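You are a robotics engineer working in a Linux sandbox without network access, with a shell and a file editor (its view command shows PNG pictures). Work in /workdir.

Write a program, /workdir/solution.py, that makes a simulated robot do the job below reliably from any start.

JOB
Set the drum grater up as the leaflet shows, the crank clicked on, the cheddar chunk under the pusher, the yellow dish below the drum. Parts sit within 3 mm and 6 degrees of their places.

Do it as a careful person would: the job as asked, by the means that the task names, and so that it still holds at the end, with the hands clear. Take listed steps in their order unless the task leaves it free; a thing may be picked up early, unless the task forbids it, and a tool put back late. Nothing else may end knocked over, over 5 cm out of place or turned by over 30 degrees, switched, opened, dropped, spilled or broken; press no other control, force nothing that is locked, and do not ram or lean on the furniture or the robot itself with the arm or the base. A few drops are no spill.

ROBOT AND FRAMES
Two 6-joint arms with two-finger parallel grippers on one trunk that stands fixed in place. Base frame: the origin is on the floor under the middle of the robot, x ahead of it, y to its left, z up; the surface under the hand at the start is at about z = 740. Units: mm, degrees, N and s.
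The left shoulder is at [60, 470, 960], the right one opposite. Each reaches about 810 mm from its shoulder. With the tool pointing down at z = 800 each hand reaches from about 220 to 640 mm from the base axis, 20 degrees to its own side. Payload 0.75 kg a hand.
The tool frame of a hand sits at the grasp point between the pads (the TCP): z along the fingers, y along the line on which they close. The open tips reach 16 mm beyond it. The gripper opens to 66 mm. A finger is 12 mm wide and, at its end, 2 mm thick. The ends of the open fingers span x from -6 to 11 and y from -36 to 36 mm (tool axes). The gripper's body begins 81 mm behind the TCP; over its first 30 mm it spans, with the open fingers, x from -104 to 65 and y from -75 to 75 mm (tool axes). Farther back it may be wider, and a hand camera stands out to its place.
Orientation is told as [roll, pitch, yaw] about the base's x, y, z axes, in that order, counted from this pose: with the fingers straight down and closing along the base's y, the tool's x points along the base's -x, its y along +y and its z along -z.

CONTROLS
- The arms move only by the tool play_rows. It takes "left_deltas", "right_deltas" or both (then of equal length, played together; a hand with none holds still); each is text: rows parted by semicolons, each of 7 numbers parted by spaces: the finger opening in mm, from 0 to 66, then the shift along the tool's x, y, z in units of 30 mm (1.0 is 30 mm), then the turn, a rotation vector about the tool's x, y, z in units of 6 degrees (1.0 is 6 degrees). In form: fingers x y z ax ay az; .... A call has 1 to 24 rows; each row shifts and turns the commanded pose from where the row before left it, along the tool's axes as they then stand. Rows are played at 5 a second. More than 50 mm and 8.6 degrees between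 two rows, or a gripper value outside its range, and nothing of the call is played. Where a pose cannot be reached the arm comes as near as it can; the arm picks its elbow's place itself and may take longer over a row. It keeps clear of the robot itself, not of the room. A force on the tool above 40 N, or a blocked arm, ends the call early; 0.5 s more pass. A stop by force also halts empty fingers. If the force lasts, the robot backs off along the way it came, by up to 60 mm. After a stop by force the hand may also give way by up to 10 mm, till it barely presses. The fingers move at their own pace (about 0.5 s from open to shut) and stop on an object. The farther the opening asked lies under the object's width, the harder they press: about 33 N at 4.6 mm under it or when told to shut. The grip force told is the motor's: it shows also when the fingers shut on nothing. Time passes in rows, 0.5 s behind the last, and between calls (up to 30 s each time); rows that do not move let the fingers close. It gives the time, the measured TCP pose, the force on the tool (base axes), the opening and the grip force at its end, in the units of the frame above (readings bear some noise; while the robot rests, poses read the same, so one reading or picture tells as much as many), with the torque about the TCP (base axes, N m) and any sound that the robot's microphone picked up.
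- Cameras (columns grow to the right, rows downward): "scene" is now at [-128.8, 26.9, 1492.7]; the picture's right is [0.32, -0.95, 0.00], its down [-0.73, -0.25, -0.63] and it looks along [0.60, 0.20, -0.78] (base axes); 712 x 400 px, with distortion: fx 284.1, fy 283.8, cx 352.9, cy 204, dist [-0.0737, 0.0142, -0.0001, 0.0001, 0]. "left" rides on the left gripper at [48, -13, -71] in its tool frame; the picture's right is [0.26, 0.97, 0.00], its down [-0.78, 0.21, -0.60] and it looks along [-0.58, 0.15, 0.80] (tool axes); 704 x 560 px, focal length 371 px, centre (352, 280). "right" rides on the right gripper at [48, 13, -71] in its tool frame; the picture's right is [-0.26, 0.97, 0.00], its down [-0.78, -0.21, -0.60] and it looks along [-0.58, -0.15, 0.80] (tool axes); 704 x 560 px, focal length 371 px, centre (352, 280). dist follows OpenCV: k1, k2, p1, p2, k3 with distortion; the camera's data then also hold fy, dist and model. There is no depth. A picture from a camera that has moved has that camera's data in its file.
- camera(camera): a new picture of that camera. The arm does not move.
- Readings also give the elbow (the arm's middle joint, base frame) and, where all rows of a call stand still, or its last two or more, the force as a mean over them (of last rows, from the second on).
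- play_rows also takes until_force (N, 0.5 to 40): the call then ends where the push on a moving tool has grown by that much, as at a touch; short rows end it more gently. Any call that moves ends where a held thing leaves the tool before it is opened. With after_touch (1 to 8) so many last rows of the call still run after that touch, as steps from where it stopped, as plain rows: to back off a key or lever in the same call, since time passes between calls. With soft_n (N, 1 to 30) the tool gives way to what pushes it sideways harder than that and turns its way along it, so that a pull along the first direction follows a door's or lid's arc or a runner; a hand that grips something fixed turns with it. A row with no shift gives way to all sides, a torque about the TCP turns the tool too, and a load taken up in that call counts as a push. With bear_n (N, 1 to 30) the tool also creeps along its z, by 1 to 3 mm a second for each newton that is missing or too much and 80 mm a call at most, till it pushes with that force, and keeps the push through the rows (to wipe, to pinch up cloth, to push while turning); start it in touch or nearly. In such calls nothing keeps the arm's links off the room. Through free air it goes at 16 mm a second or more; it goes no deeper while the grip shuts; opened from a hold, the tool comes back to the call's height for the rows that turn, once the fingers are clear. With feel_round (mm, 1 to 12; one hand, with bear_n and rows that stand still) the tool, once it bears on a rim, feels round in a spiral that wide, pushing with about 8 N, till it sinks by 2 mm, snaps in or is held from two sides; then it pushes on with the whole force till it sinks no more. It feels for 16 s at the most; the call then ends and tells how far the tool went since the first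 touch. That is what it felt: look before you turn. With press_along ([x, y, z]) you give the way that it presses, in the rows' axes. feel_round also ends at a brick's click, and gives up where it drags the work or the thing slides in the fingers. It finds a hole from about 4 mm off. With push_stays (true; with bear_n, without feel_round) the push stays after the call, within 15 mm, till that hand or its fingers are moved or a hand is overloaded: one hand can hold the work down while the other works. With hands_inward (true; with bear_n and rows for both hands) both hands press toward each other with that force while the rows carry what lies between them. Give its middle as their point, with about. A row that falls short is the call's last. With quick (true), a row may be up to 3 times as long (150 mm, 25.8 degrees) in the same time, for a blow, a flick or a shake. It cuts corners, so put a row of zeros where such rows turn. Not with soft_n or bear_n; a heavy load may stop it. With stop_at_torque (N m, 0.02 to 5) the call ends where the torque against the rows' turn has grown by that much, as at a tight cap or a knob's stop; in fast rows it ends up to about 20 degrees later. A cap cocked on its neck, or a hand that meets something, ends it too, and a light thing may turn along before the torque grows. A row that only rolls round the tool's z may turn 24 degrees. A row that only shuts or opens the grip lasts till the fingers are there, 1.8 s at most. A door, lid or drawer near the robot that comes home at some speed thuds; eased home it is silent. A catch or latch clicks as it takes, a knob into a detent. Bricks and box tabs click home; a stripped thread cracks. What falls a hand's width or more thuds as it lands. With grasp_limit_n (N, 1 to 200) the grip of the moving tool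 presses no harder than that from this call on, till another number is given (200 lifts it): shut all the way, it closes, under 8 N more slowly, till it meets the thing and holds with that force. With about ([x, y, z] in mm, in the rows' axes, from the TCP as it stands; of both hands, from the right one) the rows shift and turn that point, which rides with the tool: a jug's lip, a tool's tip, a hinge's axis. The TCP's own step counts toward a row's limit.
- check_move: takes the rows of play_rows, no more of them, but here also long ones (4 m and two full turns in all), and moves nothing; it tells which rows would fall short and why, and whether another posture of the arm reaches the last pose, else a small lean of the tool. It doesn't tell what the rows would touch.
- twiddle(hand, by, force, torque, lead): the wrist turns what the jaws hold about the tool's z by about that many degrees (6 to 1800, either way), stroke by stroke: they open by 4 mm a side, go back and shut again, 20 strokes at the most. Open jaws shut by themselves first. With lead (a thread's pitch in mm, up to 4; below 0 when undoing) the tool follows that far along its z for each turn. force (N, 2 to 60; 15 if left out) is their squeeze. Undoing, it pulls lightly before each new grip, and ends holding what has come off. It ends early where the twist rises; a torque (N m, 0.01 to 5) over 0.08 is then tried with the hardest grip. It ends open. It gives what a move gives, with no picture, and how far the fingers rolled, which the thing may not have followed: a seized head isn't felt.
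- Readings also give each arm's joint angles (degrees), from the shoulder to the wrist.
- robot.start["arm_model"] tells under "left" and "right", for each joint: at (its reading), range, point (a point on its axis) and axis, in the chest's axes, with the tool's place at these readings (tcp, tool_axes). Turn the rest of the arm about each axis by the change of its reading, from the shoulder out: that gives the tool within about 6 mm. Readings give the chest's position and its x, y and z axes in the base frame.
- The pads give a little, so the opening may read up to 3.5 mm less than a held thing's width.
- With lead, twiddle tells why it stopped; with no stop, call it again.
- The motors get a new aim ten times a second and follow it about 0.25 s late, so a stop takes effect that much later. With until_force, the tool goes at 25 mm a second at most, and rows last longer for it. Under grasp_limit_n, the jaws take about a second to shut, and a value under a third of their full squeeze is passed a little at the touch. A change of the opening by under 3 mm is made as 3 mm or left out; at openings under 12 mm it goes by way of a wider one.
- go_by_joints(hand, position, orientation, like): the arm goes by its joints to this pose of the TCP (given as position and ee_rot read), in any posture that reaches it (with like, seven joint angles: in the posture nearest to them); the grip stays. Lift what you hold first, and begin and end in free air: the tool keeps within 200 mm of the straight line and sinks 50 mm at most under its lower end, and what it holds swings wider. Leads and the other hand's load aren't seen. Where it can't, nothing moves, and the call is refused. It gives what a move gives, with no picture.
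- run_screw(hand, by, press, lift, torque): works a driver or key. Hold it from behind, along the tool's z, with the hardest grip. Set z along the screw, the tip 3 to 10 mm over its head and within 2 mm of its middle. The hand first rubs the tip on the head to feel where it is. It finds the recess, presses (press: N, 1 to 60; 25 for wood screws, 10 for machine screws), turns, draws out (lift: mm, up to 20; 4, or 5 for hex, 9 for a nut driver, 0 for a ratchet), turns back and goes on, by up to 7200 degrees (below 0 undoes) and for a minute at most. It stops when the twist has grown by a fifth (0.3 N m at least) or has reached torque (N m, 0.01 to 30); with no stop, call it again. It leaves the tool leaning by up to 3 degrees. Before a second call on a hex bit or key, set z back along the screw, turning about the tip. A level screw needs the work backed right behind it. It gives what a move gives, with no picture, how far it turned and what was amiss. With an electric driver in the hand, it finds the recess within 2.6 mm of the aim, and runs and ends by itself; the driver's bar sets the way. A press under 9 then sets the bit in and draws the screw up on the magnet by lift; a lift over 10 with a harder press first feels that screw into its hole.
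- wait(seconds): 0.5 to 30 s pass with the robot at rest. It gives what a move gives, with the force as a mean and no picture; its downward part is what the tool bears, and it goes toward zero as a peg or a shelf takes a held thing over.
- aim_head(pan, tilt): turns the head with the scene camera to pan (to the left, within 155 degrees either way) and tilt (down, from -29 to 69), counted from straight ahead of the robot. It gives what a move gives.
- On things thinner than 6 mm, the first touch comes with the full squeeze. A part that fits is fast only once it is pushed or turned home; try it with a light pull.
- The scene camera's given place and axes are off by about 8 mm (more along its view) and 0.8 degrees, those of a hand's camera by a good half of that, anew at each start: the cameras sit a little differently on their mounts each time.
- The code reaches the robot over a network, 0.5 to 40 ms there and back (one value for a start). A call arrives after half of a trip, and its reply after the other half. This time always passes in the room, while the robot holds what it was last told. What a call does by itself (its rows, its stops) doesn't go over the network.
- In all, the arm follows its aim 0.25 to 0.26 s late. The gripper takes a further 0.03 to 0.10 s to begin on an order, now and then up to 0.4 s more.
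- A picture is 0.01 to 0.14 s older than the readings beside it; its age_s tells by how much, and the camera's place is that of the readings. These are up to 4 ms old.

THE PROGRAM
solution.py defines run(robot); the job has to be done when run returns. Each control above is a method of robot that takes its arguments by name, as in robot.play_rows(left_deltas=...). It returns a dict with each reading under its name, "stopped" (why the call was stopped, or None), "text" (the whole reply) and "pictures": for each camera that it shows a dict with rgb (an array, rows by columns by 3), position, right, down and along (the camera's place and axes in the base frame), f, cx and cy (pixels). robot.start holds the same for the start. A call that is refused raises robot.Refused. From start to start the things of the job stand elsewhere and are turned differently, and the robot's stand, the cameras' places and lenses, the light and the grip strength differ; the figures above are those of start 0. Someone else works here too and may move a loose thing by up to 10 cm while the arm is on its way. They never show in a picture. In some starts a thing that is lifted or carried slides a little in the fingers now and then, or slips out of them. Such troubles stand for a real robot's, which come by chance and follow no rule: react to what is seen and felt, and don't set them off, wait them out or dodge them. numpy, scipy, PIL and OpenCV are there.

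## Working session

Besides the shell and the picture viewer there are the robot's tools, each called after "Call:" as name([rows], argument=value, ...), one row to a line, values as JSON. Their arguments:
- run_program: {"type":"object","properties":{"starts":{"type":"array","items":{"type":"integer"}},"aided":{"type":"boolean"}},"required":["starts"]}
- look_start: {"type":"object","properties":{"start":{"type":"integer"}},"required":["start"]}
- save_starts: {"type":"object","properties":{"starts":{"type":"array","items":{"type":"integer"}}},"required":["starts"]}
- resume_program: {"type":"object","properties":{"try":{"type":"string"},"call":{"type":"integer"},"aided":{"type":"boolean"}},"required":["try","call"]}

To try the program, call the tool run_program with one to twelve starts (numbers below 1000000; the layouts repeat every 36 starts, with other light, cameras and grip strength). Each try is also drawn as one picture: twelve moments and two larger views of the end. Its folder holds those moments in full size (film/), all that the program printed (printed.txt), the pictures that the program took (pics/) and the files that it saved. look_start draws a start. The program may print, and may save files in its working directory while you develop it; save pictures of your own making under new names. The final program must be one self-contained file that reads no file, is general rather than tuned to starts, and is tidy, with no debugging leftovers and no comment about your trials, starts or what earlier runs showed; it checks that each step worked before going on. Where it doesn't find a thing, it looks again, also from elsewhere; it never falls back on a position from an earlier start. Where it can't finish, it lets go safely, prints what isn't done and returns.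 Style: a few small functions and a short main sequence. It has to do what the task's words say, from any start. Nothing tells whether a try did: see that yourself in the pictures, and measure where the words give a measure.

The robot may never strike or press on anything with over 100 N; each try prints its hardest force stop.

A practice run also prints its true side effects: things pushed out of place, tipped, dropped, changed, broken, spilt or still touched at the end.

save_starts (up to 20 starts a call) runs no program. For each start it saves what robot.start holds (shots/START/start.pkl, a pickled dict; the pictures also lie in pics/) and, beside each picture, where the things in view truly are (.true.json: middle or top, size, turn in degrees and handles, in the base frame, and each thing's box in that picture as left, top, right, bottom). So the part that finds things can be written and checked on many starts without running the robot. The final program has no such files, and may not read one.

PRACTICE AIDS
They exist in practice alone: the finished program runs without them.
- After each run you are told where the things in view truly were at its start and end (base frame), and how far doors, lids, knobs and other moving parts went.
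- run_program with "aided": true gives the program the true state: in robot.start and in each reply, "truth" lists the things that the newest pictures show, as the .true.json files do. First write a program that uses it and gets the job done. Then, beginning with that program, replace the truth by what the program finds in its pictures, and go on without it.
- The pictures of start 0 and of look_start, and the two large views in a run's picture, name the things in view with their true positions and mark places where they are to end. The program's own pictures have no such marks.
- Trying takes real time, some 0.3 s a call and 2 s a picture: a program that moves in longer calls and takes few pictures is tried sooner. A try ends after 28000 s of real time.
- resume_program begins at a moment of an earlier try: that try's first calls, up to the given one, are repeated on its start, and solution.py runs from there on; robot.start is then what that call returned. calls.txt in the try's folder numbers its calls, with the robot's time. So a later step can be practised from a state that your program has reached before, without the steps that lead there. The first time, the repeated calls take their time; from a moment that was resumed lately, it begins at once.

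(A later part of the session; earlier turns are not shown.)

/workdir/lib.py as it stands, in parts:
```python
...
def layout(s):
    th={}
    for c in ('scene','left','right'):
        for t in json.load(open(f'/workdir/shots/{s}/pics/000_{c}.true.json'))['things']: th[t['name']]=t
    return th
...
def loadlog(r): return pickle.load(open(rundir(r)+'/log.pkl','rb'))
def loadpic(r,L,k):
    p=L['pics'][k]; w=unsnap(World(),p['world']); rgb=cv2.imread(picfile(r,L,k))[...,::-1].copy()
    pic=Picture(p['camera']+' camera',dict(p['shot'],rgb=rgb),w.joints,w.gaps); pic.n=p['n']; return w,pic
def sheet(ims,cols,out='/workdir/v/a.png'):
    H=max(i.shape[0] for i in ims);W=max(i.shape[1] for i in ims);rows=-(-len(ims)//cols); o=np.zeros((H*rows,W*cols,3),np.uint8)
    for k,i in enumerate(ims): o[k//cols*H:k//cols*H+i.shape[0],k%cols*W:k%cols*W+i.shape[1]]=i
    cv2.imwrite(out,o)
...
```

```bash
cd /workdir && cat src/f_world.py src/h_plan.py
```

```text
# ---------------------------------------------------------------------------------------------------------------- world

WOBBLE = np.array([0.35, 0.35, 0.35, 0.12, 0.12, 0.12])
MODEL_ERROR = np.diag(np.square([0.12, 0.12, 0.12, 0.2, 0.2, 0.2]))
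ON_TABLE = np.array([1e3, 1e3, 0.2, 0.2, 0.2, 1e3])


class World(Belief):
    """The belief about the arms, the cameras and the parts, and how pictures correct it."""

    def __init__(self):
        super().__init__()
        self.joints, self.gaps, self.parts, self.fixtures = {}, {}, [], np.zeros((0, 3))
        self.put("scene camera", "room", np.eye(4), [5, 5, 9, 0.6, 0.6, 0.6])
        for side in SIDES:
            self.put(f"{side} 0", "room", SHOULDERS[side], [4, 4, 4, 0.4, 0.4, 0.4])
            for joint, sigma in enumerate((0.5, 0.6, 0.7, 2.7, 2.7, 2.7)):
                self.put(f"{side} {joint + 1}", f"{side} {joint}", np.eye(4), sigma * JOINT_AXES[joint])
            self.put(side, f"{side} 6", FLANGE, WOBBLE)
            self.put(f"{side} camera", side, MOUNTS[side], [3, 3, 5.5, 0.3, 0.3, 0.3])

    def set_arms(self, joints, gaps):
        for side, q in joints.items():
            travel = norm(q - self.joints.get(side, q))
            self.fade(side, np.exp(-travel / 12), WOBBLE)
            for joint, step in enumerate(joint_steps(q)):
                self.frames[f"{side} {joint + 1}"].rest = step
        self.joints, self.gaps = {**self.joints, **joints}, {**self.gaps, **gaps}

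    def offsets(self, side):
        """True joint angles less their readings."""
        return (log6(np.array([self.frames[f"{side} {joint + 1}"].error for joint in range(6)])) * JOINT_AXES).sum(1)

    def joints_for(self, side, tool):
        """What the joints read when the tool truly is at this pose."""
        return inverse(inv(self.pose(f"{side} 0")) @ tool @ inv(self.frames[side].error)) - self.offsets(side)

    def tool_at(self, side, q):
        return self.pose(f"{side} 0") @ forward(q + self.offsets(side)) @ self.frames[side].error

    def balls(self, side, q=None, gap=None):
        q, gap = self.joints[side] if q is None else q, self.gaps[side] if gap is None else gap
        return placed(self.pose(f"{side} 0"), arm_balls(q + self.offsets(side), gap))

    def held_by(self, side):
        return next((name for name in self.parts if self.frames[name].parent == side), None)

    def add_part(self, name, pose, sigma):
        self.put(name, "room", pose, sigma)
        self.parts = [part for part in SHAPES if part in self.parts or part == name]

    def take(self, name, side, grasp):
        """The shut fingers have centred the part between their pads."""
        pads = self.pose(side) @ shift(3, 0, 8)
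        self.attach(name, side)
        self.loosen(name, [0.7, 3, 0.7, 2, 1.5, 2], pads)
        self.hold_to(name, side, inv(grasp.pose), [1e3, 0.4, 1e3, 1, 1e3, 1], pads)

    def set_down(self, name):
        """The part has been let go on the table and has settled in its nearest rest."""
        self.attach(name, "room")
        self.loosen(name, [2, 2, 2, 2, 2, 2], shift(*placed(self.pose(name), SHAPES[name].centre[None])[0]))
        self.stand(name)

    def stand(self, name):
        pose, shape = self.pose(name), SHAPES[name]
        ups = (rests_of(name)[:, None] @ SYMMETRIES[name])[..., 2, :3].reshape(-1, 3)
        up = pose[:3, :3] @ ups[np.argmax(ups @ pose[2, :3])]
        if name == "drum" and abs(pose[2, 2]) < 0.7:
            up = unit([0, 0, 1] - pose[2, 2] * pose[:3, 2])
        centre = shift(*placed(pose, shape.centre[None])[0])
        level = centre @ turn(*np.degrees(np.cross(up, [0, 0, 1]))) @ inv(centre) @ pose
        level[2, 3] += TABLE - placed(level, shape.corners)[:, 2].min()
        self.hold_to(name, "room", level, ON_TABLE * (4 if name == "crank" else 1), centre)

    def unhidden(self, points, camera, but=None, eye=None):
        """Which points, given in the camera's frame, nothing hides from it; eye is its pose if that is to be another."""
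        room = inv(self.pose(camera) if eye is None else eye)
        faces, hidden, bulky = [], np.zeros(len(points), bool), BALL_RADII > 12
        for side in SIDES:
            own = camera.startswith(side)
            faces.append(placed(self.pose(side, camera) if own else room @ self.pose(side), fingers(self.gaps[side], 1.5).faces))
            if not own:
                hidden |= behind_balls(points, placed(room, self.balls(side)[bulky]), BALL_RADII[bulky] + 6)
        for name in self.parts:
            shape, view = SHAPES[name], room @ self.pose(name)
            in_line = norm(np.cross(unit(points), placed(view, shape.centre[None])), axis=1) < shape.radius
            if name not in (but, "chute") and in_line.any():
                faces.append(placed(view, shape.faces))
        return ~hidden & ~behind_faces(points, np.concatenate(faces))

    def edges_in(self, picture, name, view, count):
        """Points on those edges of a part that the picture should show if the part were at the pose view."""
        points, directions = outline(SHAPES[name], view, count)
        seen = placed(view, points)
        keep = picture.covers(seen) & self.unhidden(seen, picture.camera, name)
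        return points[keep], directions[keep]

    def track(self, name, picture, least=0.4):
        """Fits a part to a picture and learns from a good fit; gives the fit's quality, or None if little of it shows."""
        view, jacobian, cov = self.relative(name, picture.camera)
        cov, twist = cov + MODEL_ERROR, np.zeros(6)
        points, directions = self.edges_in(picture, name, view, 160)
        if len(points) < 30:
            return None
        pull = pixel_jacobian(picture, view, points, picture.edge_pixels(view, points, directions)[1])
        if np.mean((pull @ cov * pull).sum(1)) > 2 ** 2:
            twist = search_twist(lambda steps, wide: picture.edge_support(view @ steps, points, directions, wide).mean(1), cov)
        points, directions = self.edges_in(picture, name, view @ se3(twist), 400)
        if len(points) < 70:
            return None
        twist, after, quality = fit_edges(picture, view, points, directions, cov, twist)
        if quality >= least:
            self.fuse(jacobian, cov, twist, after)
        return quality

    def calibrate_mount(self, side, picture):
        """Learns where a hand's camera sits from the outline of the fingers."""
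        view, jacobian, cov = self.relative(side, picture.camera)
        cov = cov + np.diag(np.square([0.5, 0.5, 0.5, 0.3, 0.3, 0.3]))
        points, directions = outline(fingers(self.gaps[side]), view, 700, creases=False)
        keep = (points[:, 2] > -42) & picture.covers(placed(view, points))
        points, directions = points[keep], directions[keep]
        black = cv2.erode(picture.rgb.max(2), np.ones((9, 9)))[None] < 70

        def score(steps, wide):
            support = picture.edge_support(view @ steps, points[::3], directions[::3], wide)
            return (support * picture.read(black, 0, picture.project(placed(view @ steps, points[::3])))).mean(1)

        twist, after, quality = fit_edges(picture, view, points, directions, cov, search_twist(score, cov, 8000))
        if quality > 0.3:
            self.fuse(jacobian, cov, twist, after)
        return quality


# ------------------------------------------------------------------------------------------------------------- planning

STANDOFF = 55
BALL_ROOM = 1.2 * BALL_RADII + 1.5
STRAIN_ZONE = np.array([20, 20, 45, 90, 35, 30])


def other(side):
    return "right" if side == "left" else "left"


class Obstacles:
    """What an arm has to keep clear of."""

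    def __init__(self, world, without=(), arm=None, moved=None):
        poses = {**{name: world.pose(name) for name in world.parts}, **(moved or {})}
        clouds = [placed(pose, SHAPES[name].surface[0]) for name, pose in poses.items() if name not in without]
        self.tree = cKDTree(np.concatenate(clouds + [world.fixtures]), balanced_tree=False)
        self.arm = None if arm is None else world.balls(arm)

    def clearance(self, centres, radii, table=True):
        """Least free distance of each set of balls."""
        free = np.minimum(self.tree.query(centres, distance_upper_bound=75)[0], 100)
        if table:
            free = np.minimum(free, centres[..., 2] - TABLE)
        if self.arm is not None:
            gaps = cdist(centres.reshape(-1, 3), self.arm) - BALL_ROOM - 10
            free = np.minimum(free, gaps.min(1).reshape(free.shape))
        return (free - radii).min(-1)


def strain(q):
    """Cost of a posture, which grows toward the joint limits."""
    room = np.minimum(q - JOINT_LIMITS[0], JOINT_LIMITS[1] - q)
    return np.where(room.min(-1) < 6, np.inf, 3 * (np.maximum(1 - room / STRAIN_ZONE, 0) ** 2).sum(-1))


def spaced(corners, pace=1.0):
    """Postures along straight joint moves from corner to corner, a row apart, slower at both ends."""
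    dense = np.concatenate([np.linspace(a, b, 12)[:-1] for a, b in zip(corners, corners[1:])] + [corners[-1:]])
    tools = forward(dense)
    travel, swing = apart(tools[:-1], tools[1:])
    rows = np.r_[0, np.cumsum(np.max([travel / 30, swing / 6, np.abs(np.diff(dense, axis=0)).max(1) / 7], 0) / pace + 1e-6)]
    speeds = np.ones(int(rows[-1]) + 2)
    speeds[[0, -1]] = 0.5
    marks = speeds.cumsum() / speeds.sum() * rows[-1]
    return np.column_stack([np.interp(marks, rows, joint) for joint in dense.T])


def route(world, side, goal, gap):
    """Corners of a free way through joint space for an arm and what it holds."""
    start, load = world.joints[side], world.held_by(side)
    obstacles = Obstacles(world, [load], other(side))
    cargo = np.zeros((0, 3)) if load is None else placed(world.pose(load, side), SHAPES[load].surface[0][:80])
    radii = np.r_[BALL_ROOM, np.full(len(cargo), 5)]

    def free(q):
        return obstacles.clearance(np.concatenate([world.balls(side, q, gap), placed(world.tool_at(side, q), cargo)], -2), radii)

    def cost(corners):
        room = free(spaced(corners, 0.6))
        return np.inf if room.min() < least else len(room) + (np.maximum(25 - room, 0) ** 2).sum() / 30

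    def raised(q, height):
        return np.clip(world.joints_for(side, shift(z=height) @ world.tool_at(side, q)), *(JOINT_LIMITS + [[5], [-5]]))

    least = min(0, free(np.array([start, goal])).min() - 1)
    ways = [[start, goal]] + [[start, raised((start + goal) / 2, height), goal] for height in (50, 120)]
    ways += [[start, raised(start, up), raised(goal, down), goal] for up in (1, 60, 140) for down in (1, 60, 140)]
    for scatter in (10, 20, 35):
        costs = [cost(np.array(way)) for way in ways]
        if min(costs) < np.inf:
            return np.array(ways[np.argmin(costs)])
        ways = [[start, *(raised(q + RANDOM.normal(0, scatter, 6) * [1, 1, 1, 2, 1, 2], 60) for q in (start, goal)), goal]
                for _ in range(60)]
    raise Trouble(f"no free way for the {side} arm")


def viewpoint(world, side, points, distance, unlike=()):
    """A posture from which a hand's camera sees most of the points, across the lines of sight given in unlike."""
    count, target, camera = 4000, points.mean(0), f"{side} camera"
    bearing, roll = RANDOM.uniform(0, 360, (2, count))
    slant, reach = RANDOM.uniform(100, 170, count), distance * RANDOM.uniform(1, 1.8, count)
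    eyes = shift(*target) @ turn(z=bearing) @ turn(y=slant) @ shift(z=-reach) @ turn(z=roll) @ turn(x=-19)
    q = world.joints_for(side, eyes @ world.pose(side, camera))
    costs = strain(q) / 3 + 2 * reach / distance + norm(q - world.joints[side], axis=1) / 150
    costs += sum(2.5 * (unit(target - eyes[:, :3, 3]) @ sight) ** 2 for sight in unlike)
    order = np.argsort(costs)[:min(400, np.isfinite(costs).sum())]
    order = order[Obstacles(world, arm=other(side)).clearance(world.balls(side, q[order]), BALL_ROOM) > 15][:30]
    if not len(order):
        raise Trouble(f"no viewpoint for the {side} camera")
    shown = [world.unhidden(placed(inv(eyes[k]), points), camera, eye=eyes[k]).mean() for k in order]
    return q[order[np.argmin(costs[order] - 3 * np.array(shown) / (max(shown) + 1e-6))]]


@dataclass
class Grasp:
    """Tool poses in a part's frame, with the widths between the pads and a cost for each."""
    pose: np.ndarray
    width: np.ndarray
    cost: np.ndarray

    def __getitem__(self, index):
        return Grasp(self.pose[index], self.width[index], self.cost[index])

    @property
    def opening(self):
        return np.minimum(self.width + 16, OPEN)


@cache
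def grasps_of(name):
    """All ways to come at a part's pinches that leave the open fingers clear of it."""
    angles, flips = (grid.ravel() for grid in np.meshgrid(np.arange(0, 360, 15), [0, 180]))
    grasps = Grasp(*map(np.concatenate, zip(*[
        (frame @ turn(y=angles) @ turn(z=flips) @ shift(-3, 0, tip - 16), np.full(len(angles), width), np.full(len(angles), cost))
        for frame, width, tip, cost in PINCHES[name]])))
    tree = cKDTree(SHAPES[name].surface[0])
    balls = placed(grasps.pose @ shift(z=-np.arange(0, 50, 6))[:, None], hand_balls(grasps.opening))
    return grasps[(tree.query(balls)[0] - 1.1 * BALL_RADII[:balls.shape[-2]]).min((0, 2)) > 1.5]


def grasp_costs(world, side, obstacles, grasps, poses, lift):
    """Cost of each grasp on a part at each of the poses, where the hand can come at it and carry it off by lift."""
    tools = poses[:, None] @ grasps.pose
    costs = np.full(tools.shape[:2], np.inf)
    where = np.nonzero(tools[..., 2, 2] < 0.1)
    tools = tools[where]
    stations = np.array([tools, tools @ shift(z=-STANDOFF), shift(*lift) @ tools, tools @ shift(z=-15)])
    q = world.joints_for(side, stations)
    effort = strain(q).max(0) + np.where(np.abs(q - q[0]).max((0, 2)) > 40, np.inf, 0)
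    fine = np.isfinite(effort)
    where, room = tuple(index[fine] for index in where), np.full(fine.sum(), 50.0)
    for posture in q[:, fine]:
        free = room > 0
        balls = world.balls(side, posture[free], grasps.opening[where[1][free]])[:, :-5]
        room[free] = np.minimum(room[free], obstacles.clearance(balls, BALL_ROOM[:-5]))
    costs[where] = np.where(room > 0, effort[fine] + np.maximum(1 - room / 12, 0) ** 2, np.inf)
    return costs


UP = np.array([0, 0, 40.0])


def seat_poses(host_pose, name):
    """All poses in which a part sits right in its host, and the way out of them."""
    seat = SEATS[name]
    poses = host_pose @ seat.pose @ turn(z=seat.spins)[:, None] @ SYMMETRIES[name]
    return poses.reshape(-1, 4, 4), host_pose[:3, :3] @ seat.out


def free_spots(world, name, obstacles, count=10):
    """Places on the table, spread out but near the middle, with room for a part."""
    spots = world.table_spots
    reach = SHAPES[name].radius + 12
    room = obstacles.clearance(spots[:, None, :] + np.outer([15, 50], [0, 0, 1]), 0, table=False)
    costs = norm(spots[:, :2] - [370, 0], axis=1) / 150 + (75 - np.minimum(room, 75)) / 15 + np.where(room < reach, np.inf, 0)
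    chosen = []
    while len(chosen) < count and np.isfinite(costs).any():
        chosen.append(spots[np.argmin(costs)])
        costs[norm(spots - chosen[-1], axis=1) < 60] = np.inf
    return np.array(chosen).reshape(-1, 3)


def stopovers(world, name, obstacles):
    """Poses on the table where a part can be put down to take it anew, and a cost for each."""
    rests = rests_of(name)
    same = (SYMMETRIES[name][:, :3, :3] @ world.pose(name)[2, :3] @ rests[:, 2, :3].T).max(0) > 0.7
    spots = shift(*free_spots(world, name, obstacles).T)
    poses = spots[:, None, None] @ turn(z=np.arange(0, 360, 30))[:, None] @ rests
    costs = np.where(same | (np.arange(len(rests)) == 0), 0, 6) + 0.1 * np.arange(len(spots))[:, None, None]
    return poses.reshape(-1, 4, 4), np.broadcast_to(costs, poses.shape[:3]).ravel()


@dataclass
class Transfer:
    """One hand takes a part by a grasp and brings it to a pose, which is a goal or a stopover."""
    side: str
    grasp: Grasp
    pose: np.ndarray
    final: bool


def plan_transfer(world, name, goals, lift, goal_costs=0.0, pick_lift=UP):
    """The first move of the cheapest series that brings a part to one of the goals."""
    grasps, sides = grasps_of(name), list(SIDES)
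    around = Obstacles(world, [name])

    def costs_at(poses, way):
        return np.array([grasp_costs(world, side, around, grasps, poses, way) for side in sides]) + grasps.cost / 2

    pick = costs_at(world.pose(name)[None], pick_lift)[:, 0]
    poses, ends = goals, costs_at(goals, lift) + np.reshape(goal_costs, (-1, 1))
    if (pick + ends.min(1)).min() > ends.min() + 5 or np.isinf(ends.min()):
        stops, stop_costs = stopovers(world, name, around)
        at_stops, direct = costs_at(stops, UP), ends
        for _ in range(3):
            onward = (at_stops + ends.min(1)[:, None]).min((0, 2), initial=np.inf) + stop_costs + 3
            poses, ends = np.r_[goals, stops], np.concatenate([direct, at_stops + onward[:, None]], 1)
    total = pick[:, None] + ends
    if np.isinf(total.min()):
        raise Trouble(f"no way to take the {name} and bring it there")
    side, end, grasp = np.unravel_index(total.argmin(), total.shape)
    return Transfer(sides[side], grasps[grasp], poses[end], end < len(goals))
```

```bash
cd /workdir && cat src/i_rig.py src/j_survey.py src/k_skills.py dev/common.py dev/exp.py dev/e1.py dev/survey.py lib.py show.py
```

```text
# ------------------------------------------------------------------------------------------------------------------ rig

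FRICTION = np.array([0.27, 0.68, 0.4, 0.05, 0.08, 0.22])
PARK = {side: np.array([-15 * sign, -5, 95, 0, 85, 0]) for side, sign in SIDES.items()}


class Arm:
    """Writes postures as rows whose commands lead each joint by its sag and friction."""

    def __init__(self, q):
        self.opening = OPEN
        self.rest_at(q)

    def rest_at(self, q):
        self.goal, self.lead, self.aim = q, np.zeros(6), forward(q + sag(q))

    def row(self, q, relax=False):
        self.lead = np.zeros(6) if relax else np.clip(self.lead + (q - self.goal) / 0.1, -1, 1)
        aim = forward(q + sag(q) + FRICTION * self.lead)
        step = log6(inv(self.aim) @ aim) / [30, 30, 30, 6, 6, 6]
        self.goal, self.aim = q, aim
        return " ".join(f"{value:.5f}" for value in (self.opening, *step))


class Rig:
    """The robot's controls, kept in step with the world."""

    def __init__(self, robot):
        self.robot, self.world = robot, World()
        self.read(robot.start)
        self.arms = {side: Arm(self.world.joints[side]) for side in SIDES}

    def read(self, reply):
        joints = {}
        for side in SIDES:
            roll, pitch, yaw = reply[f"{side}_ee_rot"]
            tool = shift(*reply[f"{side}_position"]) @ turn(z=yaw) @ turn(y=pitch) @ turn(x=roll) @ turn(y=180)
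            joints[side] = inverse(inv(SHOULDERS[side]) @ tool)
        self.world.set_arms(joints, {side: reply[f"{side}_finger_gap"] for side in SIDES})
        self.reply = reply

    def picture(self, camera, shot=None):
        shot = shot or self.robot.camera(camera=camera)["pictures"][camera]
        if camera == "scene":
            self.world.frames["scene camera"].rest = axes(shot["right"], shot["down"], shot["along"], shot["position"])
        return Picture(f"{camera} camera", shot, self.world.joints, self.world.gaps)

    def play(self, rows, **options):
        """Plays rows for one or both arms; gives the reason if they were cut short."""
        for first in range(0, len(next(iter(rows.values()))), 24):
            texts = {f"{side}_deltas": ";".join(lines[first:first + 24]) for side, lines in rows.items()}
            self.read(self.robot.play_rows(**texts, **options))
            if self.reply["stopped"]:
                for side in rows:
                    self.arms[side].rest_at(self.world.joints[side])
                break
        return self.reply["stopped"]

    def follow(self, side, path, free=True):
        """Goes along the postures and stops; in free air, what the arm then falls short is made up by the next move."""
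        arm = self.arms[side]
        stopped = self.play({side: [arm.row(q) for q in (*path, path[-1], path[-1])] + [arm.row(path[-1], relax=True)]})
        if stopped:
            raise Trouble(f"the {side} arm was stopped: {stopped}")
        if free:
            arm.rest_at(self.world.joints[side])

    def travel(self, side, goal):
        gap = self.world.gaps[side] if self.world.held_by(side) else max(self.world.gaps[side], self.arms[side].opening)
        self.follow(side, spaced(route(self.world, side, goal, gap)))

    def line(self, side, tool, step):
        """Postures on the straight way from where an arm is told to be to a tool pose."""
        start = self.world.tool_at(side, self.arms[side].goal)
        distance, angle = apart(start, tool)
        count = int(max(distance, 3 * angle) / step) + 1
        path = self.world.joints_for(side, between(start, tool, np.arange(1, count + 1) / count))
        if joint_room(path).min() < min(-3, joint_room(self.arms[side].goal) - 1):
            raise Trouble(f"the {side} arm cannot reach")
        return path

    def slide(self, side, tool, step=10, free=True):
        self.follow(side, self.line(side, tool, step), free)

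    def settle(self, side, tool, within=0.7, tries=5):
        """Slides to a tool pose and corrects till the readings are that near."""
        for _ in range(tries):
            distance, angle = apart(self.world.pose(side), tool)
            if max(distance, angle) < within:
                return
            self.slide(side, tool)

    def grip(self, side, opening, **options):
        arm = self.arms[side]
        arm.opening = opening
        self.play({side: [arm.row(arm.goal) for _ in range(2)]}, **options)


# --------------------------------------------------------------------------------------------------------------- survey

OVERVIEWS = {"left": [[-46, -22, 129, 13, 65, 29], [-42, 25, 75, 2, 36, 124], [7, -4, 111, -34, 47, -148]],
             "right": [[32, 0, 94, 0, 88, -54], [53, 34, 56, -15, 51, -140], [2, 0, 120, 69, 48, 95]]}


def grid(xs, ys, zs):
    return np.stack(np.meshgrid(xs, ys, zs), -1).reshape(-1, 3).astype(float)


def park(rig, side):
    if np.abs(rig.world.joints[side] - PARK[side]).max() > 5:
        rig.travel(side, PARK[side])


def overview(rig):
    """Pictures of the whole table from the head and from above with both hands."""
    for side in sorted(SIDES, key=lambda side: -rig.world.pose(side)[1, 3] * SIDES[side]):
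        park(rig, side)
    rig.read(rig.robot.aim_head(pan=4, tilt=50))
    pictures = [rig.picture("scene")]
    for side, postures in OVERVIEWS.items():
        for q in postures:
            rig.travel(side, np.array(q, float))
            pictures.append(rig.picture(side))
        park(rig, side)
    return pictures


def keep_high(world):
    """Stands in for the things on the table while their places are not known."""
    across = np.arange(-500, 700, 15)
    world.fixtures = np.r_[grid(np.arange(220, 680, 15), across, TABLE + 125), grid(680, across, TABLE + np.arange(0, 280, 15))]


# --------------------------------------------------------------------------------------------------------------- skills

SOFT = {"cheddar": 5}


def look(rig, camera, *first):
    """Takes a picture and fits all parts to it; gives the quality of each fit."""
    picture = rig.picture(camera)
    return {name: rig.world.track(name, picture) for name in dict.fromkeys([*first, *rig.world.parts])}


def watch(rig, side, points, distance, *first, unlike=()):
    """Looks at some points with a free hand."""
    rig.arms[side].opening = OPEN
    rig.travel(side, viewpoint(rig.world, side, points, distance, unlike))
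    return look(rig, side, *first)


def pick(rig, name, side, grasp):
    world = rig.world
    park(rig, other(side))
    rig.arms[side].opening = grasp.opening
    rig.travel(side, world.joints_for(side, world.pose(name) @ grasp.pose @ shift(z=-STANDOFF)))
    quality = look(rig, side, name)[name]
    if quality is not None and quality < 0.45:
        raise Trouble(f"the {name} is not where it was")
    rig.slide(side, world.pose(name) @ grasp.pose @ shift(z=-20))
    rig.settle(side, world.pose(name) @ grasp.pose, 1.5, 3)
    rig.grip(side, 0, grasp_limit_n=SOFT.get(name, 200))
    if not -6 < world.gaps[side] - grasp.width < 3:
        raise Trouble(f"the fingers missed the {name}")
    world.take(name, side, grasp)


def lift(rig, name, side, way):
    rig.slide(side, shift(*way) @ rig.world.pose(side))
    return look(rig, side, name)[name]


def tool_for(world, name, side, pose):
    return pose @ world.pose(side, name)


def carry(rig, name, side, pose):
    world = rig.world
    rig.travel(side, world.joints_for(side, tool_for(world, name, side, pose)))
    world.loosen(name, [1, 0.2, 1, 0.5, 2, 0.5], world.pose(side) @ shift(3, 0, 8))
    return look(rig, side, name)[name]


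def withdraw(rig, side, grasp):
    rig.grip(side, grasp.opening)
    rig.slide(side, rig.world.pose(side) @ shift(z=-STANDOFF))


def put_down(rig, name, side, grasp, pose):
    world = rig.world
    carry(rig, name, side, shift(*UP) @ pose)
    rig.slide(side, tool_for(world, name, side, shift(z=8) @ pose))
    rig.slide(side, tool_for(world, name, side, shift(z=-1) @ pose), 3)
    world.set_down(name)
    withdraw(rig, side, grasp)
    look(rig, side, name)


# ===== DEV =====
import pickle, time, traceback, sys
np.set_printoptions(precision=2,suppress=True,linewidth=200)
NAMES={'grater base':'base','grater housing':'housing','shredding drum':'drum','grater column':'column','cheddar chunk':'cheddar','food pusher':'pusher','feed chute':'chute','yellow dish':'dish','grater crank':'crank'}
def truthpose(t):
    n=NAMES[t['name']]; c=np.array(t['centre'])
    if n=='crank': return shift(*c)@turn(z=t['yaw'])@turn(x=t['tilt'])@shift(-33.5,0,-23)
    return shift(c[0],c[1],740)@turn(z=t['yaw'])
LOG=dict(calls=[],pics=[],tracks=[],marks=[],truth={})
def snap(w): return dict({k:(v.copy() if hasattr(v,'copy') else v) for k,v in w.__dict__.items() if k not in('frames','fixtures','seen')},frames={n:(f.parent,f.slot,f.rest.copy(),f.error.copy()) for n,f in w.frames.items()})
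def unsnap(w,s):
    w.__dict__.update({k:(v.copy() if hasattr(v,'copy') else v) for k,v in s.items()}); w.frames={n:Frame(*f) for n,f in s['frames'].items()}; return w
class Spy:
    def __init__(s,robot): s.r=robot; s.start=robot.start; s.Refused=robot.Refused; s.n=0; s.note(robot.start)
    def note(s,r):
        for t in r.get('truth') or []: LOG['truth'][t['name']]=t
    def __getattr__(s,name):
        def call(**kw):
            s.n+=1; r=getattr(s.r,name)(**kw); s.note(r)
            LOG['calls'].append((s.n,name,kw,{k:v for k,v in r.items() if k!='pictures'}))
            if r.get('pictures'): s.shot={c:{k:v for k,v in p.items() if k!='rgb'} for c,p in r['pictures'].items()}
            return r
        return call
_picture=Rig.picture
def picture(self,camera,shot=None):
    p=_picture(self,camera,shot); p.n=self.robot.n if shot is None else 0
    LOG['pics'].append(dict(n=p.n,camera=camera,shot=self.robot.shot[camera] if shot is None else {k:v for k,v in shot.items() if k!='rgb'},world=snap(self.world))); p.k=len(LOG['pics'])-1
    return p
Rig.picture=picture
_track=World.track
def track(self,name,pic,*a,**k):
    q=_track(self,name,pic,*a,**k); LOG['tracks'].append((pic.k,name,q,self.pose(name,pic.camera))); return q
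World.track=track
def mark(rig,label):
    LOG['marks'].append(dict(label=label,n=rig.robot.n,world=snap(rig.world),fixtures=rig.world.fixtures,arms={h:dict(a.__dict__) for h,a in rig.arms.items()}))
    print(f"[{rig.robot.n} t={rig.reply['t']:.0f}] {label}")
def restore(rig,run,label):
    m=[m for m in pickle.load(open(f'/workdir/runs/{run}/log.pkl','rb'))['marks'] if m['label']==label or m['n']==label][-1]
    unsnap(rig.world,m['world']); rig.world.fixtures=m['fixtures']
    for h in SIDES: rig.arms[h].__dict__.update(m['arms'][h])
    rig.robot.n=m['n']
def run(robot):
    spy=Spy(robot)
    try: dev(spy)
    except Exception: traceback.print_exc(file=sys.stdout)
    finally: pickle.dump(LOG,open('log.pkl','wb'))
def setup(robot):
    rig=Rig(robot); w=rig.world; keep_high(w)
    for h in SIDES: w.calibrate_mount(h,rig.picture(h,robot.start['pictures'][h]))
    pics=overview(rig); now=(w.joints,w.gaps)
    for n,t in LOG['truth'].items():
        if n in NAMES: w.add_part(NAMES[n],truthpose(t),[2,2,2,2,2,2]); w.stand(NAMES[n])
    for p in pics:
        w.set_arms(p.joints,p.gaps)
        for n in w.parts: w.track(n,p)
    w.set_arms(*now)
    w.fixtures=grid(690,np.arange(-400,500,8),TABLE+np.arange(0,280,8))
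    w.table_spots=grid(np.arange(320,540,20),np.arange(-160,200,20),TABLE)
    mark(rig,'surveyed'); return rig
def refind(rig,n):
    rig.picture('scene'); t=[t for k,t in LOG['truth'].items() if NAMES.get(k)==n][0]; rig.world.add_part(n,truthpose(t),[2]*6); rig.world.stand(n)
def rel(w,n,local): return log6(inv(local)@w.pose(n,SEATS[n].host))
def fetch(rig,n,goals,way,costs=0.):
    w=rig.world
    for k in range(6):
        T=plan_transfer(w,n,goals,way,costs); print(n,T.side,T.final,'tilt',np.degrees(np.arccos(-(T.pose@T.grasp.pose)[2,2])).round(),'w',T.grasp.width,T.grasp.pose[:3,3])
        try: pick(rig,n,T.side,T.grasp)
        except Trouble as e: print(e); rig.grip(T.side,66); park(rig,T.side); refind(rig,n); continue
        q=lift(rig,n,T.side,UP); print(' gap',w.gaps[T.side],'q',q,'in hand',log6(inv(shift(3,0,8))@w.pose(n,T.side)@T.grasp.pose@shift(3,0,8)))
        if T.final: return T
        put_down(rig,n,T.side,T.grasp,T.pose); print(' put',log6(inv(T.pose)@w.pose(n)))
def align(rig,n,T,local,gap0=25):
    w=rig.world; s=SEATS[n]; side=T.side
    at=lambda d: w.pose(s.host)@shift(*np.multiply(s.out,s.depth+d))@local
    print(' carry q',carry(rig,n,side,at(gap0)))
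    rig.slide(side,tool_for(w,n,side,at(8)))
    pts=placed(w.pose(n),SHAPES[n].surface[0]); o=w.pose(s.host)[:3,:3]@s.out; lead=pts[pts@o<(pts@o).min()+10][:60]
    Q=watch(rig,other(side),lead,150,s.host,n,unlike=[unit(lead.mean(0)-w.pose(side+' camera')[:3,3])]); print(' obs',Q[n],Q[s.host],rel(w,n,local))
    Q=look(rig,side,s.host,n); print(' own',Q[n],Q[s.host],rel(w,n,local),np.sqrt(np.diag(w.relative(n,s.host)[2])))
    return at
def feel(rig,n,side,local,**kw):
    w=rig.world; s=SEATS[n]; a=rig.arms[side]; d=w.pose(side)[:3,:3].T@w.pose(s.host)[:3,:3]@-np.array(s.out,float); t=rig.reply['t']
    st=rig.play({side:[a.row(a.goal,True) for _ in range(kw.pop('n',5))]},press_along=[round(float(x),4) for x in d],**kw); a.rest_at(w.joints[side])
    print(' feel',round(rig.reply['t']-t,1),st,rel(w,n,local),rig.reply[side+'_force'],[l for l in rig.reply['text'].split('\n') if not l.startswith(('left_','right_','t:','chest','head'))])
def seated(rig,n,T,local):
    w=rig.world; s=SEATS[n]; side=T.side
    w.loosen(n,[1,1,1,1,1,1],w.pose(side)); Q=look(rig,other(side),s.host,n); look(rig,side,s.host,n); print(' in',Q[n],rel(w,n,local))
    w.attach(n,s.host); w.loosen(n,[1,1,2,1,1,1]); withdraw(rig,side,T.grasp)
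    Q=look(rig,other(side),s.host,n); Q2=look(rig,side,s.host,n); print(' released',Q[n],Q2[n],rel(w,n,local)); mark(rig,n)
def dev(robot):
    rig=setup(robot); w=rig.world
    for n in ('column','housing'):
        s=SEATS[n]; goals,out=seat_poses(w.pose(s.host),n)
        T=fetch(rig,n,goals,out*(s.depth+25)); local=inv(w.pose(s.host))@T.pose
        local=min(seat_poses(np.eye(4),n)[0],key=lambda M:apart(M,local)[1])
        at=align(rig,n,T,local); rig.settle(T.side,tool_for(w,n,T.side,at(2)),1,3); print(' pre',rel(w,n,local)); mark(rig,n+' aligned')
        if n=='cheddar': rig.slide(T.side,tool_for(w,n,T.side,at(-15)),3,False)
        else: feel(rig,n,T.side,local,bear_n=10,feel_round=3)
        seated(rig,n,T,local)
        if n=='cheddar': break
def dev(robot):
    rig=Rig(robot); w=rig.world; keep_high(w)
    for h in SIDES: w.calibrate_mount(h,rig.picture(h,robot.start['pictures'][h]))
    overview(rig)
    errs=[]
    for h in SIDES:
        M=shift(450,SIDES[h]*60,930)@turn(z=-SIDES[h]*40)@turn(y=150); rig.travel(h,w.joints_for(h,M))
        for k in range(3):
            M2=se3(np.r_[RANDOM.normal(0,2,3)+[0,0,-4*k],0,0,0])@M; e=[]
            for j in range(4): rig.slide(h,M2); e.append(log6(inv(shift(*M2[:3,3]))@w.pose(h)@inv(M2)@shift(*M2[:3,3])))
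            errs.append(e)
        park(rig,h)
    LOG['errs']=np.array(errs)
import glob,time,pickle,json,sys,os
for _f in sorted(glob.glob('/workdir/src/[a-y]_*.py')): exec(compile(open(_f).read(),_f,'exec'))
np.set_printoptions(precision=2,suppress=True,linewidth=200)
NAMES={'grater base':'base','grater housing':'housing','shredding drum':'drum','grater column':'column','cheddar chunk':'cheddar','food pusher':'pusher','feed chute':'chute','yellow dish':'dish','grater crank':'crank'}
def truthpose(t):
    n=NAMES[t['name']]; c=np.array(t['centre'])
    if n=='crank': return shift(*c)@turn(z=t['yaw'])@turn(x=t['tilt'])@shift(-33.5,0,-23)
    return shift(c[0],c[1],740)@turn(z=t['yaw'])
def rtool(r,h):
    M=shift(*r[h+'_position']); M[:3,:3]=Rotation.from_euler('xyz',r[h+'_ee_rot'],degrees=True).as_matrix()@np.diag([-1.,1,-1]); return M
def rq(r): return {h:inverse(inv(SHOULDERS[h])@rtool(r,h)) for h in SIDES},{h:r[h+'_finger_gap'] for h in SIDES}
def campose(p): return axes(p['right'],p['down'],p['along'],p['position'])
def draw(world,pic,names=None,sc=1,rot=False):
    im=cv2.resize(pic.rgb[...,::-1].copy(),None,fx=sc,fy=sc,interpolation=cv2.INTER_CUBIC)
    for n in names or world.parts:
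        v=world.pose(n,pic.camera); p,d=world.edges_in(pic,n,v,250)
        for u in pic.project(placed(v,p)): cv2.circle(im,tuple(np.round(((u+.5)*sc-.5)*16).astype(int)),12,(255,0,255),-1,cv2.LINE_AA,4)
    return im[::-1,::-1].copy() if rot else im
def layout(s):
    th={}
    for c in ('scene','left','right'):
        for t in json.load(open(f'/workdir/shots/{s}/pics/000_{c}.true.json'))['things']: th[t['name']]=t
    return th
def unsnap(w,s):
    w.__dict__.update({k:(v.copy() if hasattr(v,'copy') else v) for k,v in s.items()}); w.frames={n:Frame(*f) for n,f in s['frames'].items()}; return w
def rundir(r): return glob.glob(f'/workdir/runs/{r}*')[-1] if '/' not in r else r
def loadlog(r): return pickle.load(open(rundir(r)+'/log.pkl','rb'))
def loadpic(r,L,k):
    p=L['pics'][k]; w=unsnap(World(),p['world']); rgb=cv2.imread(picfile(r,L,k))[...,::-1].copy()
    pic=Picture(p['camera']+' camera',dict(p['shot'],rgb=rgb),w.joints,w.gaps); pic.n=p['n']; return w,pic
def sheet(ims,cols,out='/workdir/v/a.png'):
    H=max(i.shape[0] for i in ims);W=max(i.shape[1] for i in ims);rows=-(-len(ims)//cols); o=np.zeros((H*rows,W*cols,3),np.uint8)
    for k,i in enumerate(ims): o[k//cols*H:k//cols*H+i.shape[0],k%cols*W:k%cols*W+i.shape[1]]=i
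    cv2.imwrite(out,o)
def picfile(r,L,k):
    p=L['pics'][k]
    if p['n']==0: return f"{rundir(r)}/pics/000_{p['camera']}.png"
    F=sorted([f for f in glob.glob(rundir(r)+'/pics/*.png') if not f.split('/')[-1].startswith('000')],key=lambda f:int(f.split('/')[-1].split('_')[0]))
    return F[k-len(L['pics'])]
# show.py run n1,n2,... [part to centre on|-] [size] [cols] [raw]
from lib import *
r=sys.argv[1]; L=loadlog(r); part=sys.argv[3] if len(sys.argv)>3 else '-'; size=int(sys.argv[4]) if len(sys.argv)>4 else 400; cols=int(sys.argv[5]) if len(sys.argv)>5 else 3
ns=[p['n'] for p in L['pics']]
if sys.argv[2]=='l':
    for k,p in enumerate(L['pics']): print(p['n'],p['camera'],' '.join(f'{n[:3]}{q:.2f}' for kk,n,q,_ in L['tracks'] if kk==k and q is not None))
    sys.exit()
a=sys.argv[2]; sel=[k for k,n in enumerate(ns) if (int(a.split('-')[0])<=n<=int(a.split('-')[1]) if '-' in a else n in list(map(int,a.split(','))))]
ims=[]
for k in sel:
    w,pic=loadpic(r,L,k); Q={}
    for kk,n,q,v in L['tracks']:
        if kk==k: w.add_part(n,w.pose(pic.camera)@v,[0]*6); Q[n]=q
    if part=='-': sc=size/560; im=draw(w,pic,None if len(sys.argv)<7 else [''][:0] or None,sc) if len(sys.argv)<7 else cv2.resize(pic.rgb[...,::-1].copy(),None,fx=sc,fy=sc); c=None
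    else:
        P=placed(w.pose(part,pic.camera),SHAPES[part].centre[None])[0]; rad=SHAPES[part].radius*1.25*pic.f/max(P[2],80); sc=min(size/2/rad,4); c=pic.project(P)*sc
        im=draw(w,pic,None,sc) if len(sys.argv)<7 else cv2.resize(pic.rgb[...,::-1].copy(),None,fx=sc,fy=sc,interpolation=cv2.INTER_CUBIC)
    up=w.pose(pic.camera)[2,:2]; ang=np.degrees(np.arctan2(up[0],-up[1]))
    if c is None: c=np.array(im.shape[1::-1])/2; ang=np.round(ang/180)*180; out=im.shape[1::-1]
    else: out=(size,size)
    M=cv2.getRotationMatrix2D(tuple(map(float,c)),float(ang),1); M[:,2]+=np.array(out)/2-c; im=cv2.warpAffine(im,M,out)
    cv2.putText(im,f"{pic.n} {pic.camera[0]} "+' '.join(f'{n[:3]}{q:.2f}' for n,q in Q.items() if q is not None and (part=='-' or n in(part,SEATS.get(part,SEATS['dish']).host))),(4,14),0,.45,(0,255,0),1,cv2.LINE_AA); ims.append(im)
sheet(ims,cols)
```

View /workdir/start0/pics/000_scene.png

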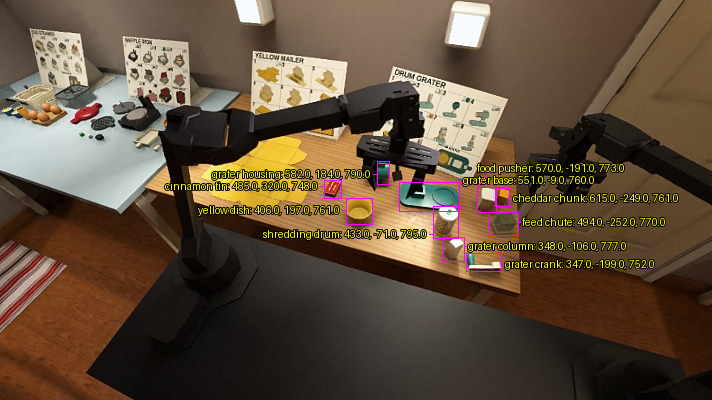

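```bash
cd /workdir && ls v runs pics | head -120; python3 -c "
import json
print(json.dumps(json.load(open('shots/0/pics/000_scene.true.json')),indent=0)[:200])
from lib import *
for k,t in layout(0).items(): print(t)
"
```

```text
pics:

runs:
002_start1
004_start0
005_start0
006_start0
007_start4
008_start12
008_start15
008_start24
009_start24
010_start36
010_start37
010_start38
011_start51
011_start54
011_start59

v:
a.png
b.png
{
"time_s": 0.0,
"things": [
{
"name": "grater base",
"centre": [
551.0,
-9.0,
760.0
],
"size": [
200.0,
104.0,
40.0
],
"yaw": 99.0,
"tilt": 0,
"foot_top_z": [
740.0,
780.0
],
"box": [
399,
182,
459,

{'name': 'grater base', 'centre': [551.0, -9.0, 760.0], 'size': [200.0, 104.0, 40.0], 'yaw': 99.0, 'tilt': 0, 'foot_top_z': [740.0, 780.0], 'box': [570, 117, 704, 194]}
{'name': 'grater column', 'centre': [348.0, -106.0, 777.0], 'size': [30.0, 26.0, 75.0], 'yaw': 136.0, 'tilt': 0, 'foot_top_z': [740.0, 815.0]}
{'name': 'grater housing', 'centre': [582.0, 184.0, 790.0], 'size': [80.0, 67.0, 101.0], 'yaw': 103.0, 'tilt': 0, 'foot_top_z': [740.0, 841.0]}
{'name': 'shredding drum', 'centre': [433.0, -71.0, 795.0], 'size': [56.0, 56.0, 110.0], 'yaw': 1.0, 'tilt': 0, 'foot_top_z': [740.0, 850.0], 'box': [607, 0, 704, 99]}
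{'name': 'cheddar chunk', 'centre': [615.0, -249.0, 761.0], 'size': [38.0, 30.0, 42.0], 'yaw': 172.0, 'tilt': 0, 'foot_top_z': [740.0, 782.0], 'box': [402, 262, 437, 317]}
{'name': 'feed chute', 'centre': [494.0, -252.0, 770.0], 'size': [57.0, 49.0, 60.0], 'yaw': -68.0, 'tilt': 0, 'foot_top_z': [740.0, 800.0], 'box': [356, 123, 445, 230]}
{'name': 'food pusher', 'centre': [570.0, -191.0, 773.0], 'size': [52.0, 44.0, 66.0], 'yaw': 180.0, 'tilt': 0, 'foot_top_z': [740.0, 806.0], 'box': [456, 213, 515, 298]}
{'name': 'yellow dish', 'centre': [406.0, 197.0, 761.0], 'size': [86.0, 84.0, 43.0], 'yaw': -33.0, 'tilt': 0, 'foot_top_z': [740.0, 783.0]}
{'name': 'grater crank', 'centre': [347.0, -199.0, 752.0], 'size': [91.0, 24.0, 46.0], 'yaw': 104.0, 'tilt': 86, 'foot_top_z': [737.0, 768.0]}
{'name': 'cinnamon tin', 'centre': [485.0, 320.0, 748.0], 'size': [62.0, 42.0, 17.0], 'yaw': 0.0, 'tilt': 0, 'foot_top_z': [740.0, 757.0]}
```

```bash
cd /workdir && python3 -c "
from lib import *
L=loadlog('010_start36')
ims=[]
for k in range(2,9):
    w,p=loadpic('010_start36',L,k); im=p.rgb[...,::-1].copy()
    ims.append(cv2.resize(im,(660,int(660*im.shape[0]/im.shape[1])),interpolation=cv2.INTER_AREA))
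sheet(ims,3)
"; ls runs/008_start12 runs/008_start12/pics | head -30
```

```text
runs/008_start12:
calls.txt
film
film.png
pics
printed.txt
solution.py
tour.pkl

runs/008_start12/pics:
000_left.json
000_left.png
000_right.json
000_right.png
000_scene.json
000_scene.png
003_scene.json
003_scene.png
006_left.json
006_left.png
008_left.json
008_left.png
012_left.json
012_left.png
020_left.json
020_left.png
024_left.json
024_left.png
028_left.json
028_left.png
```

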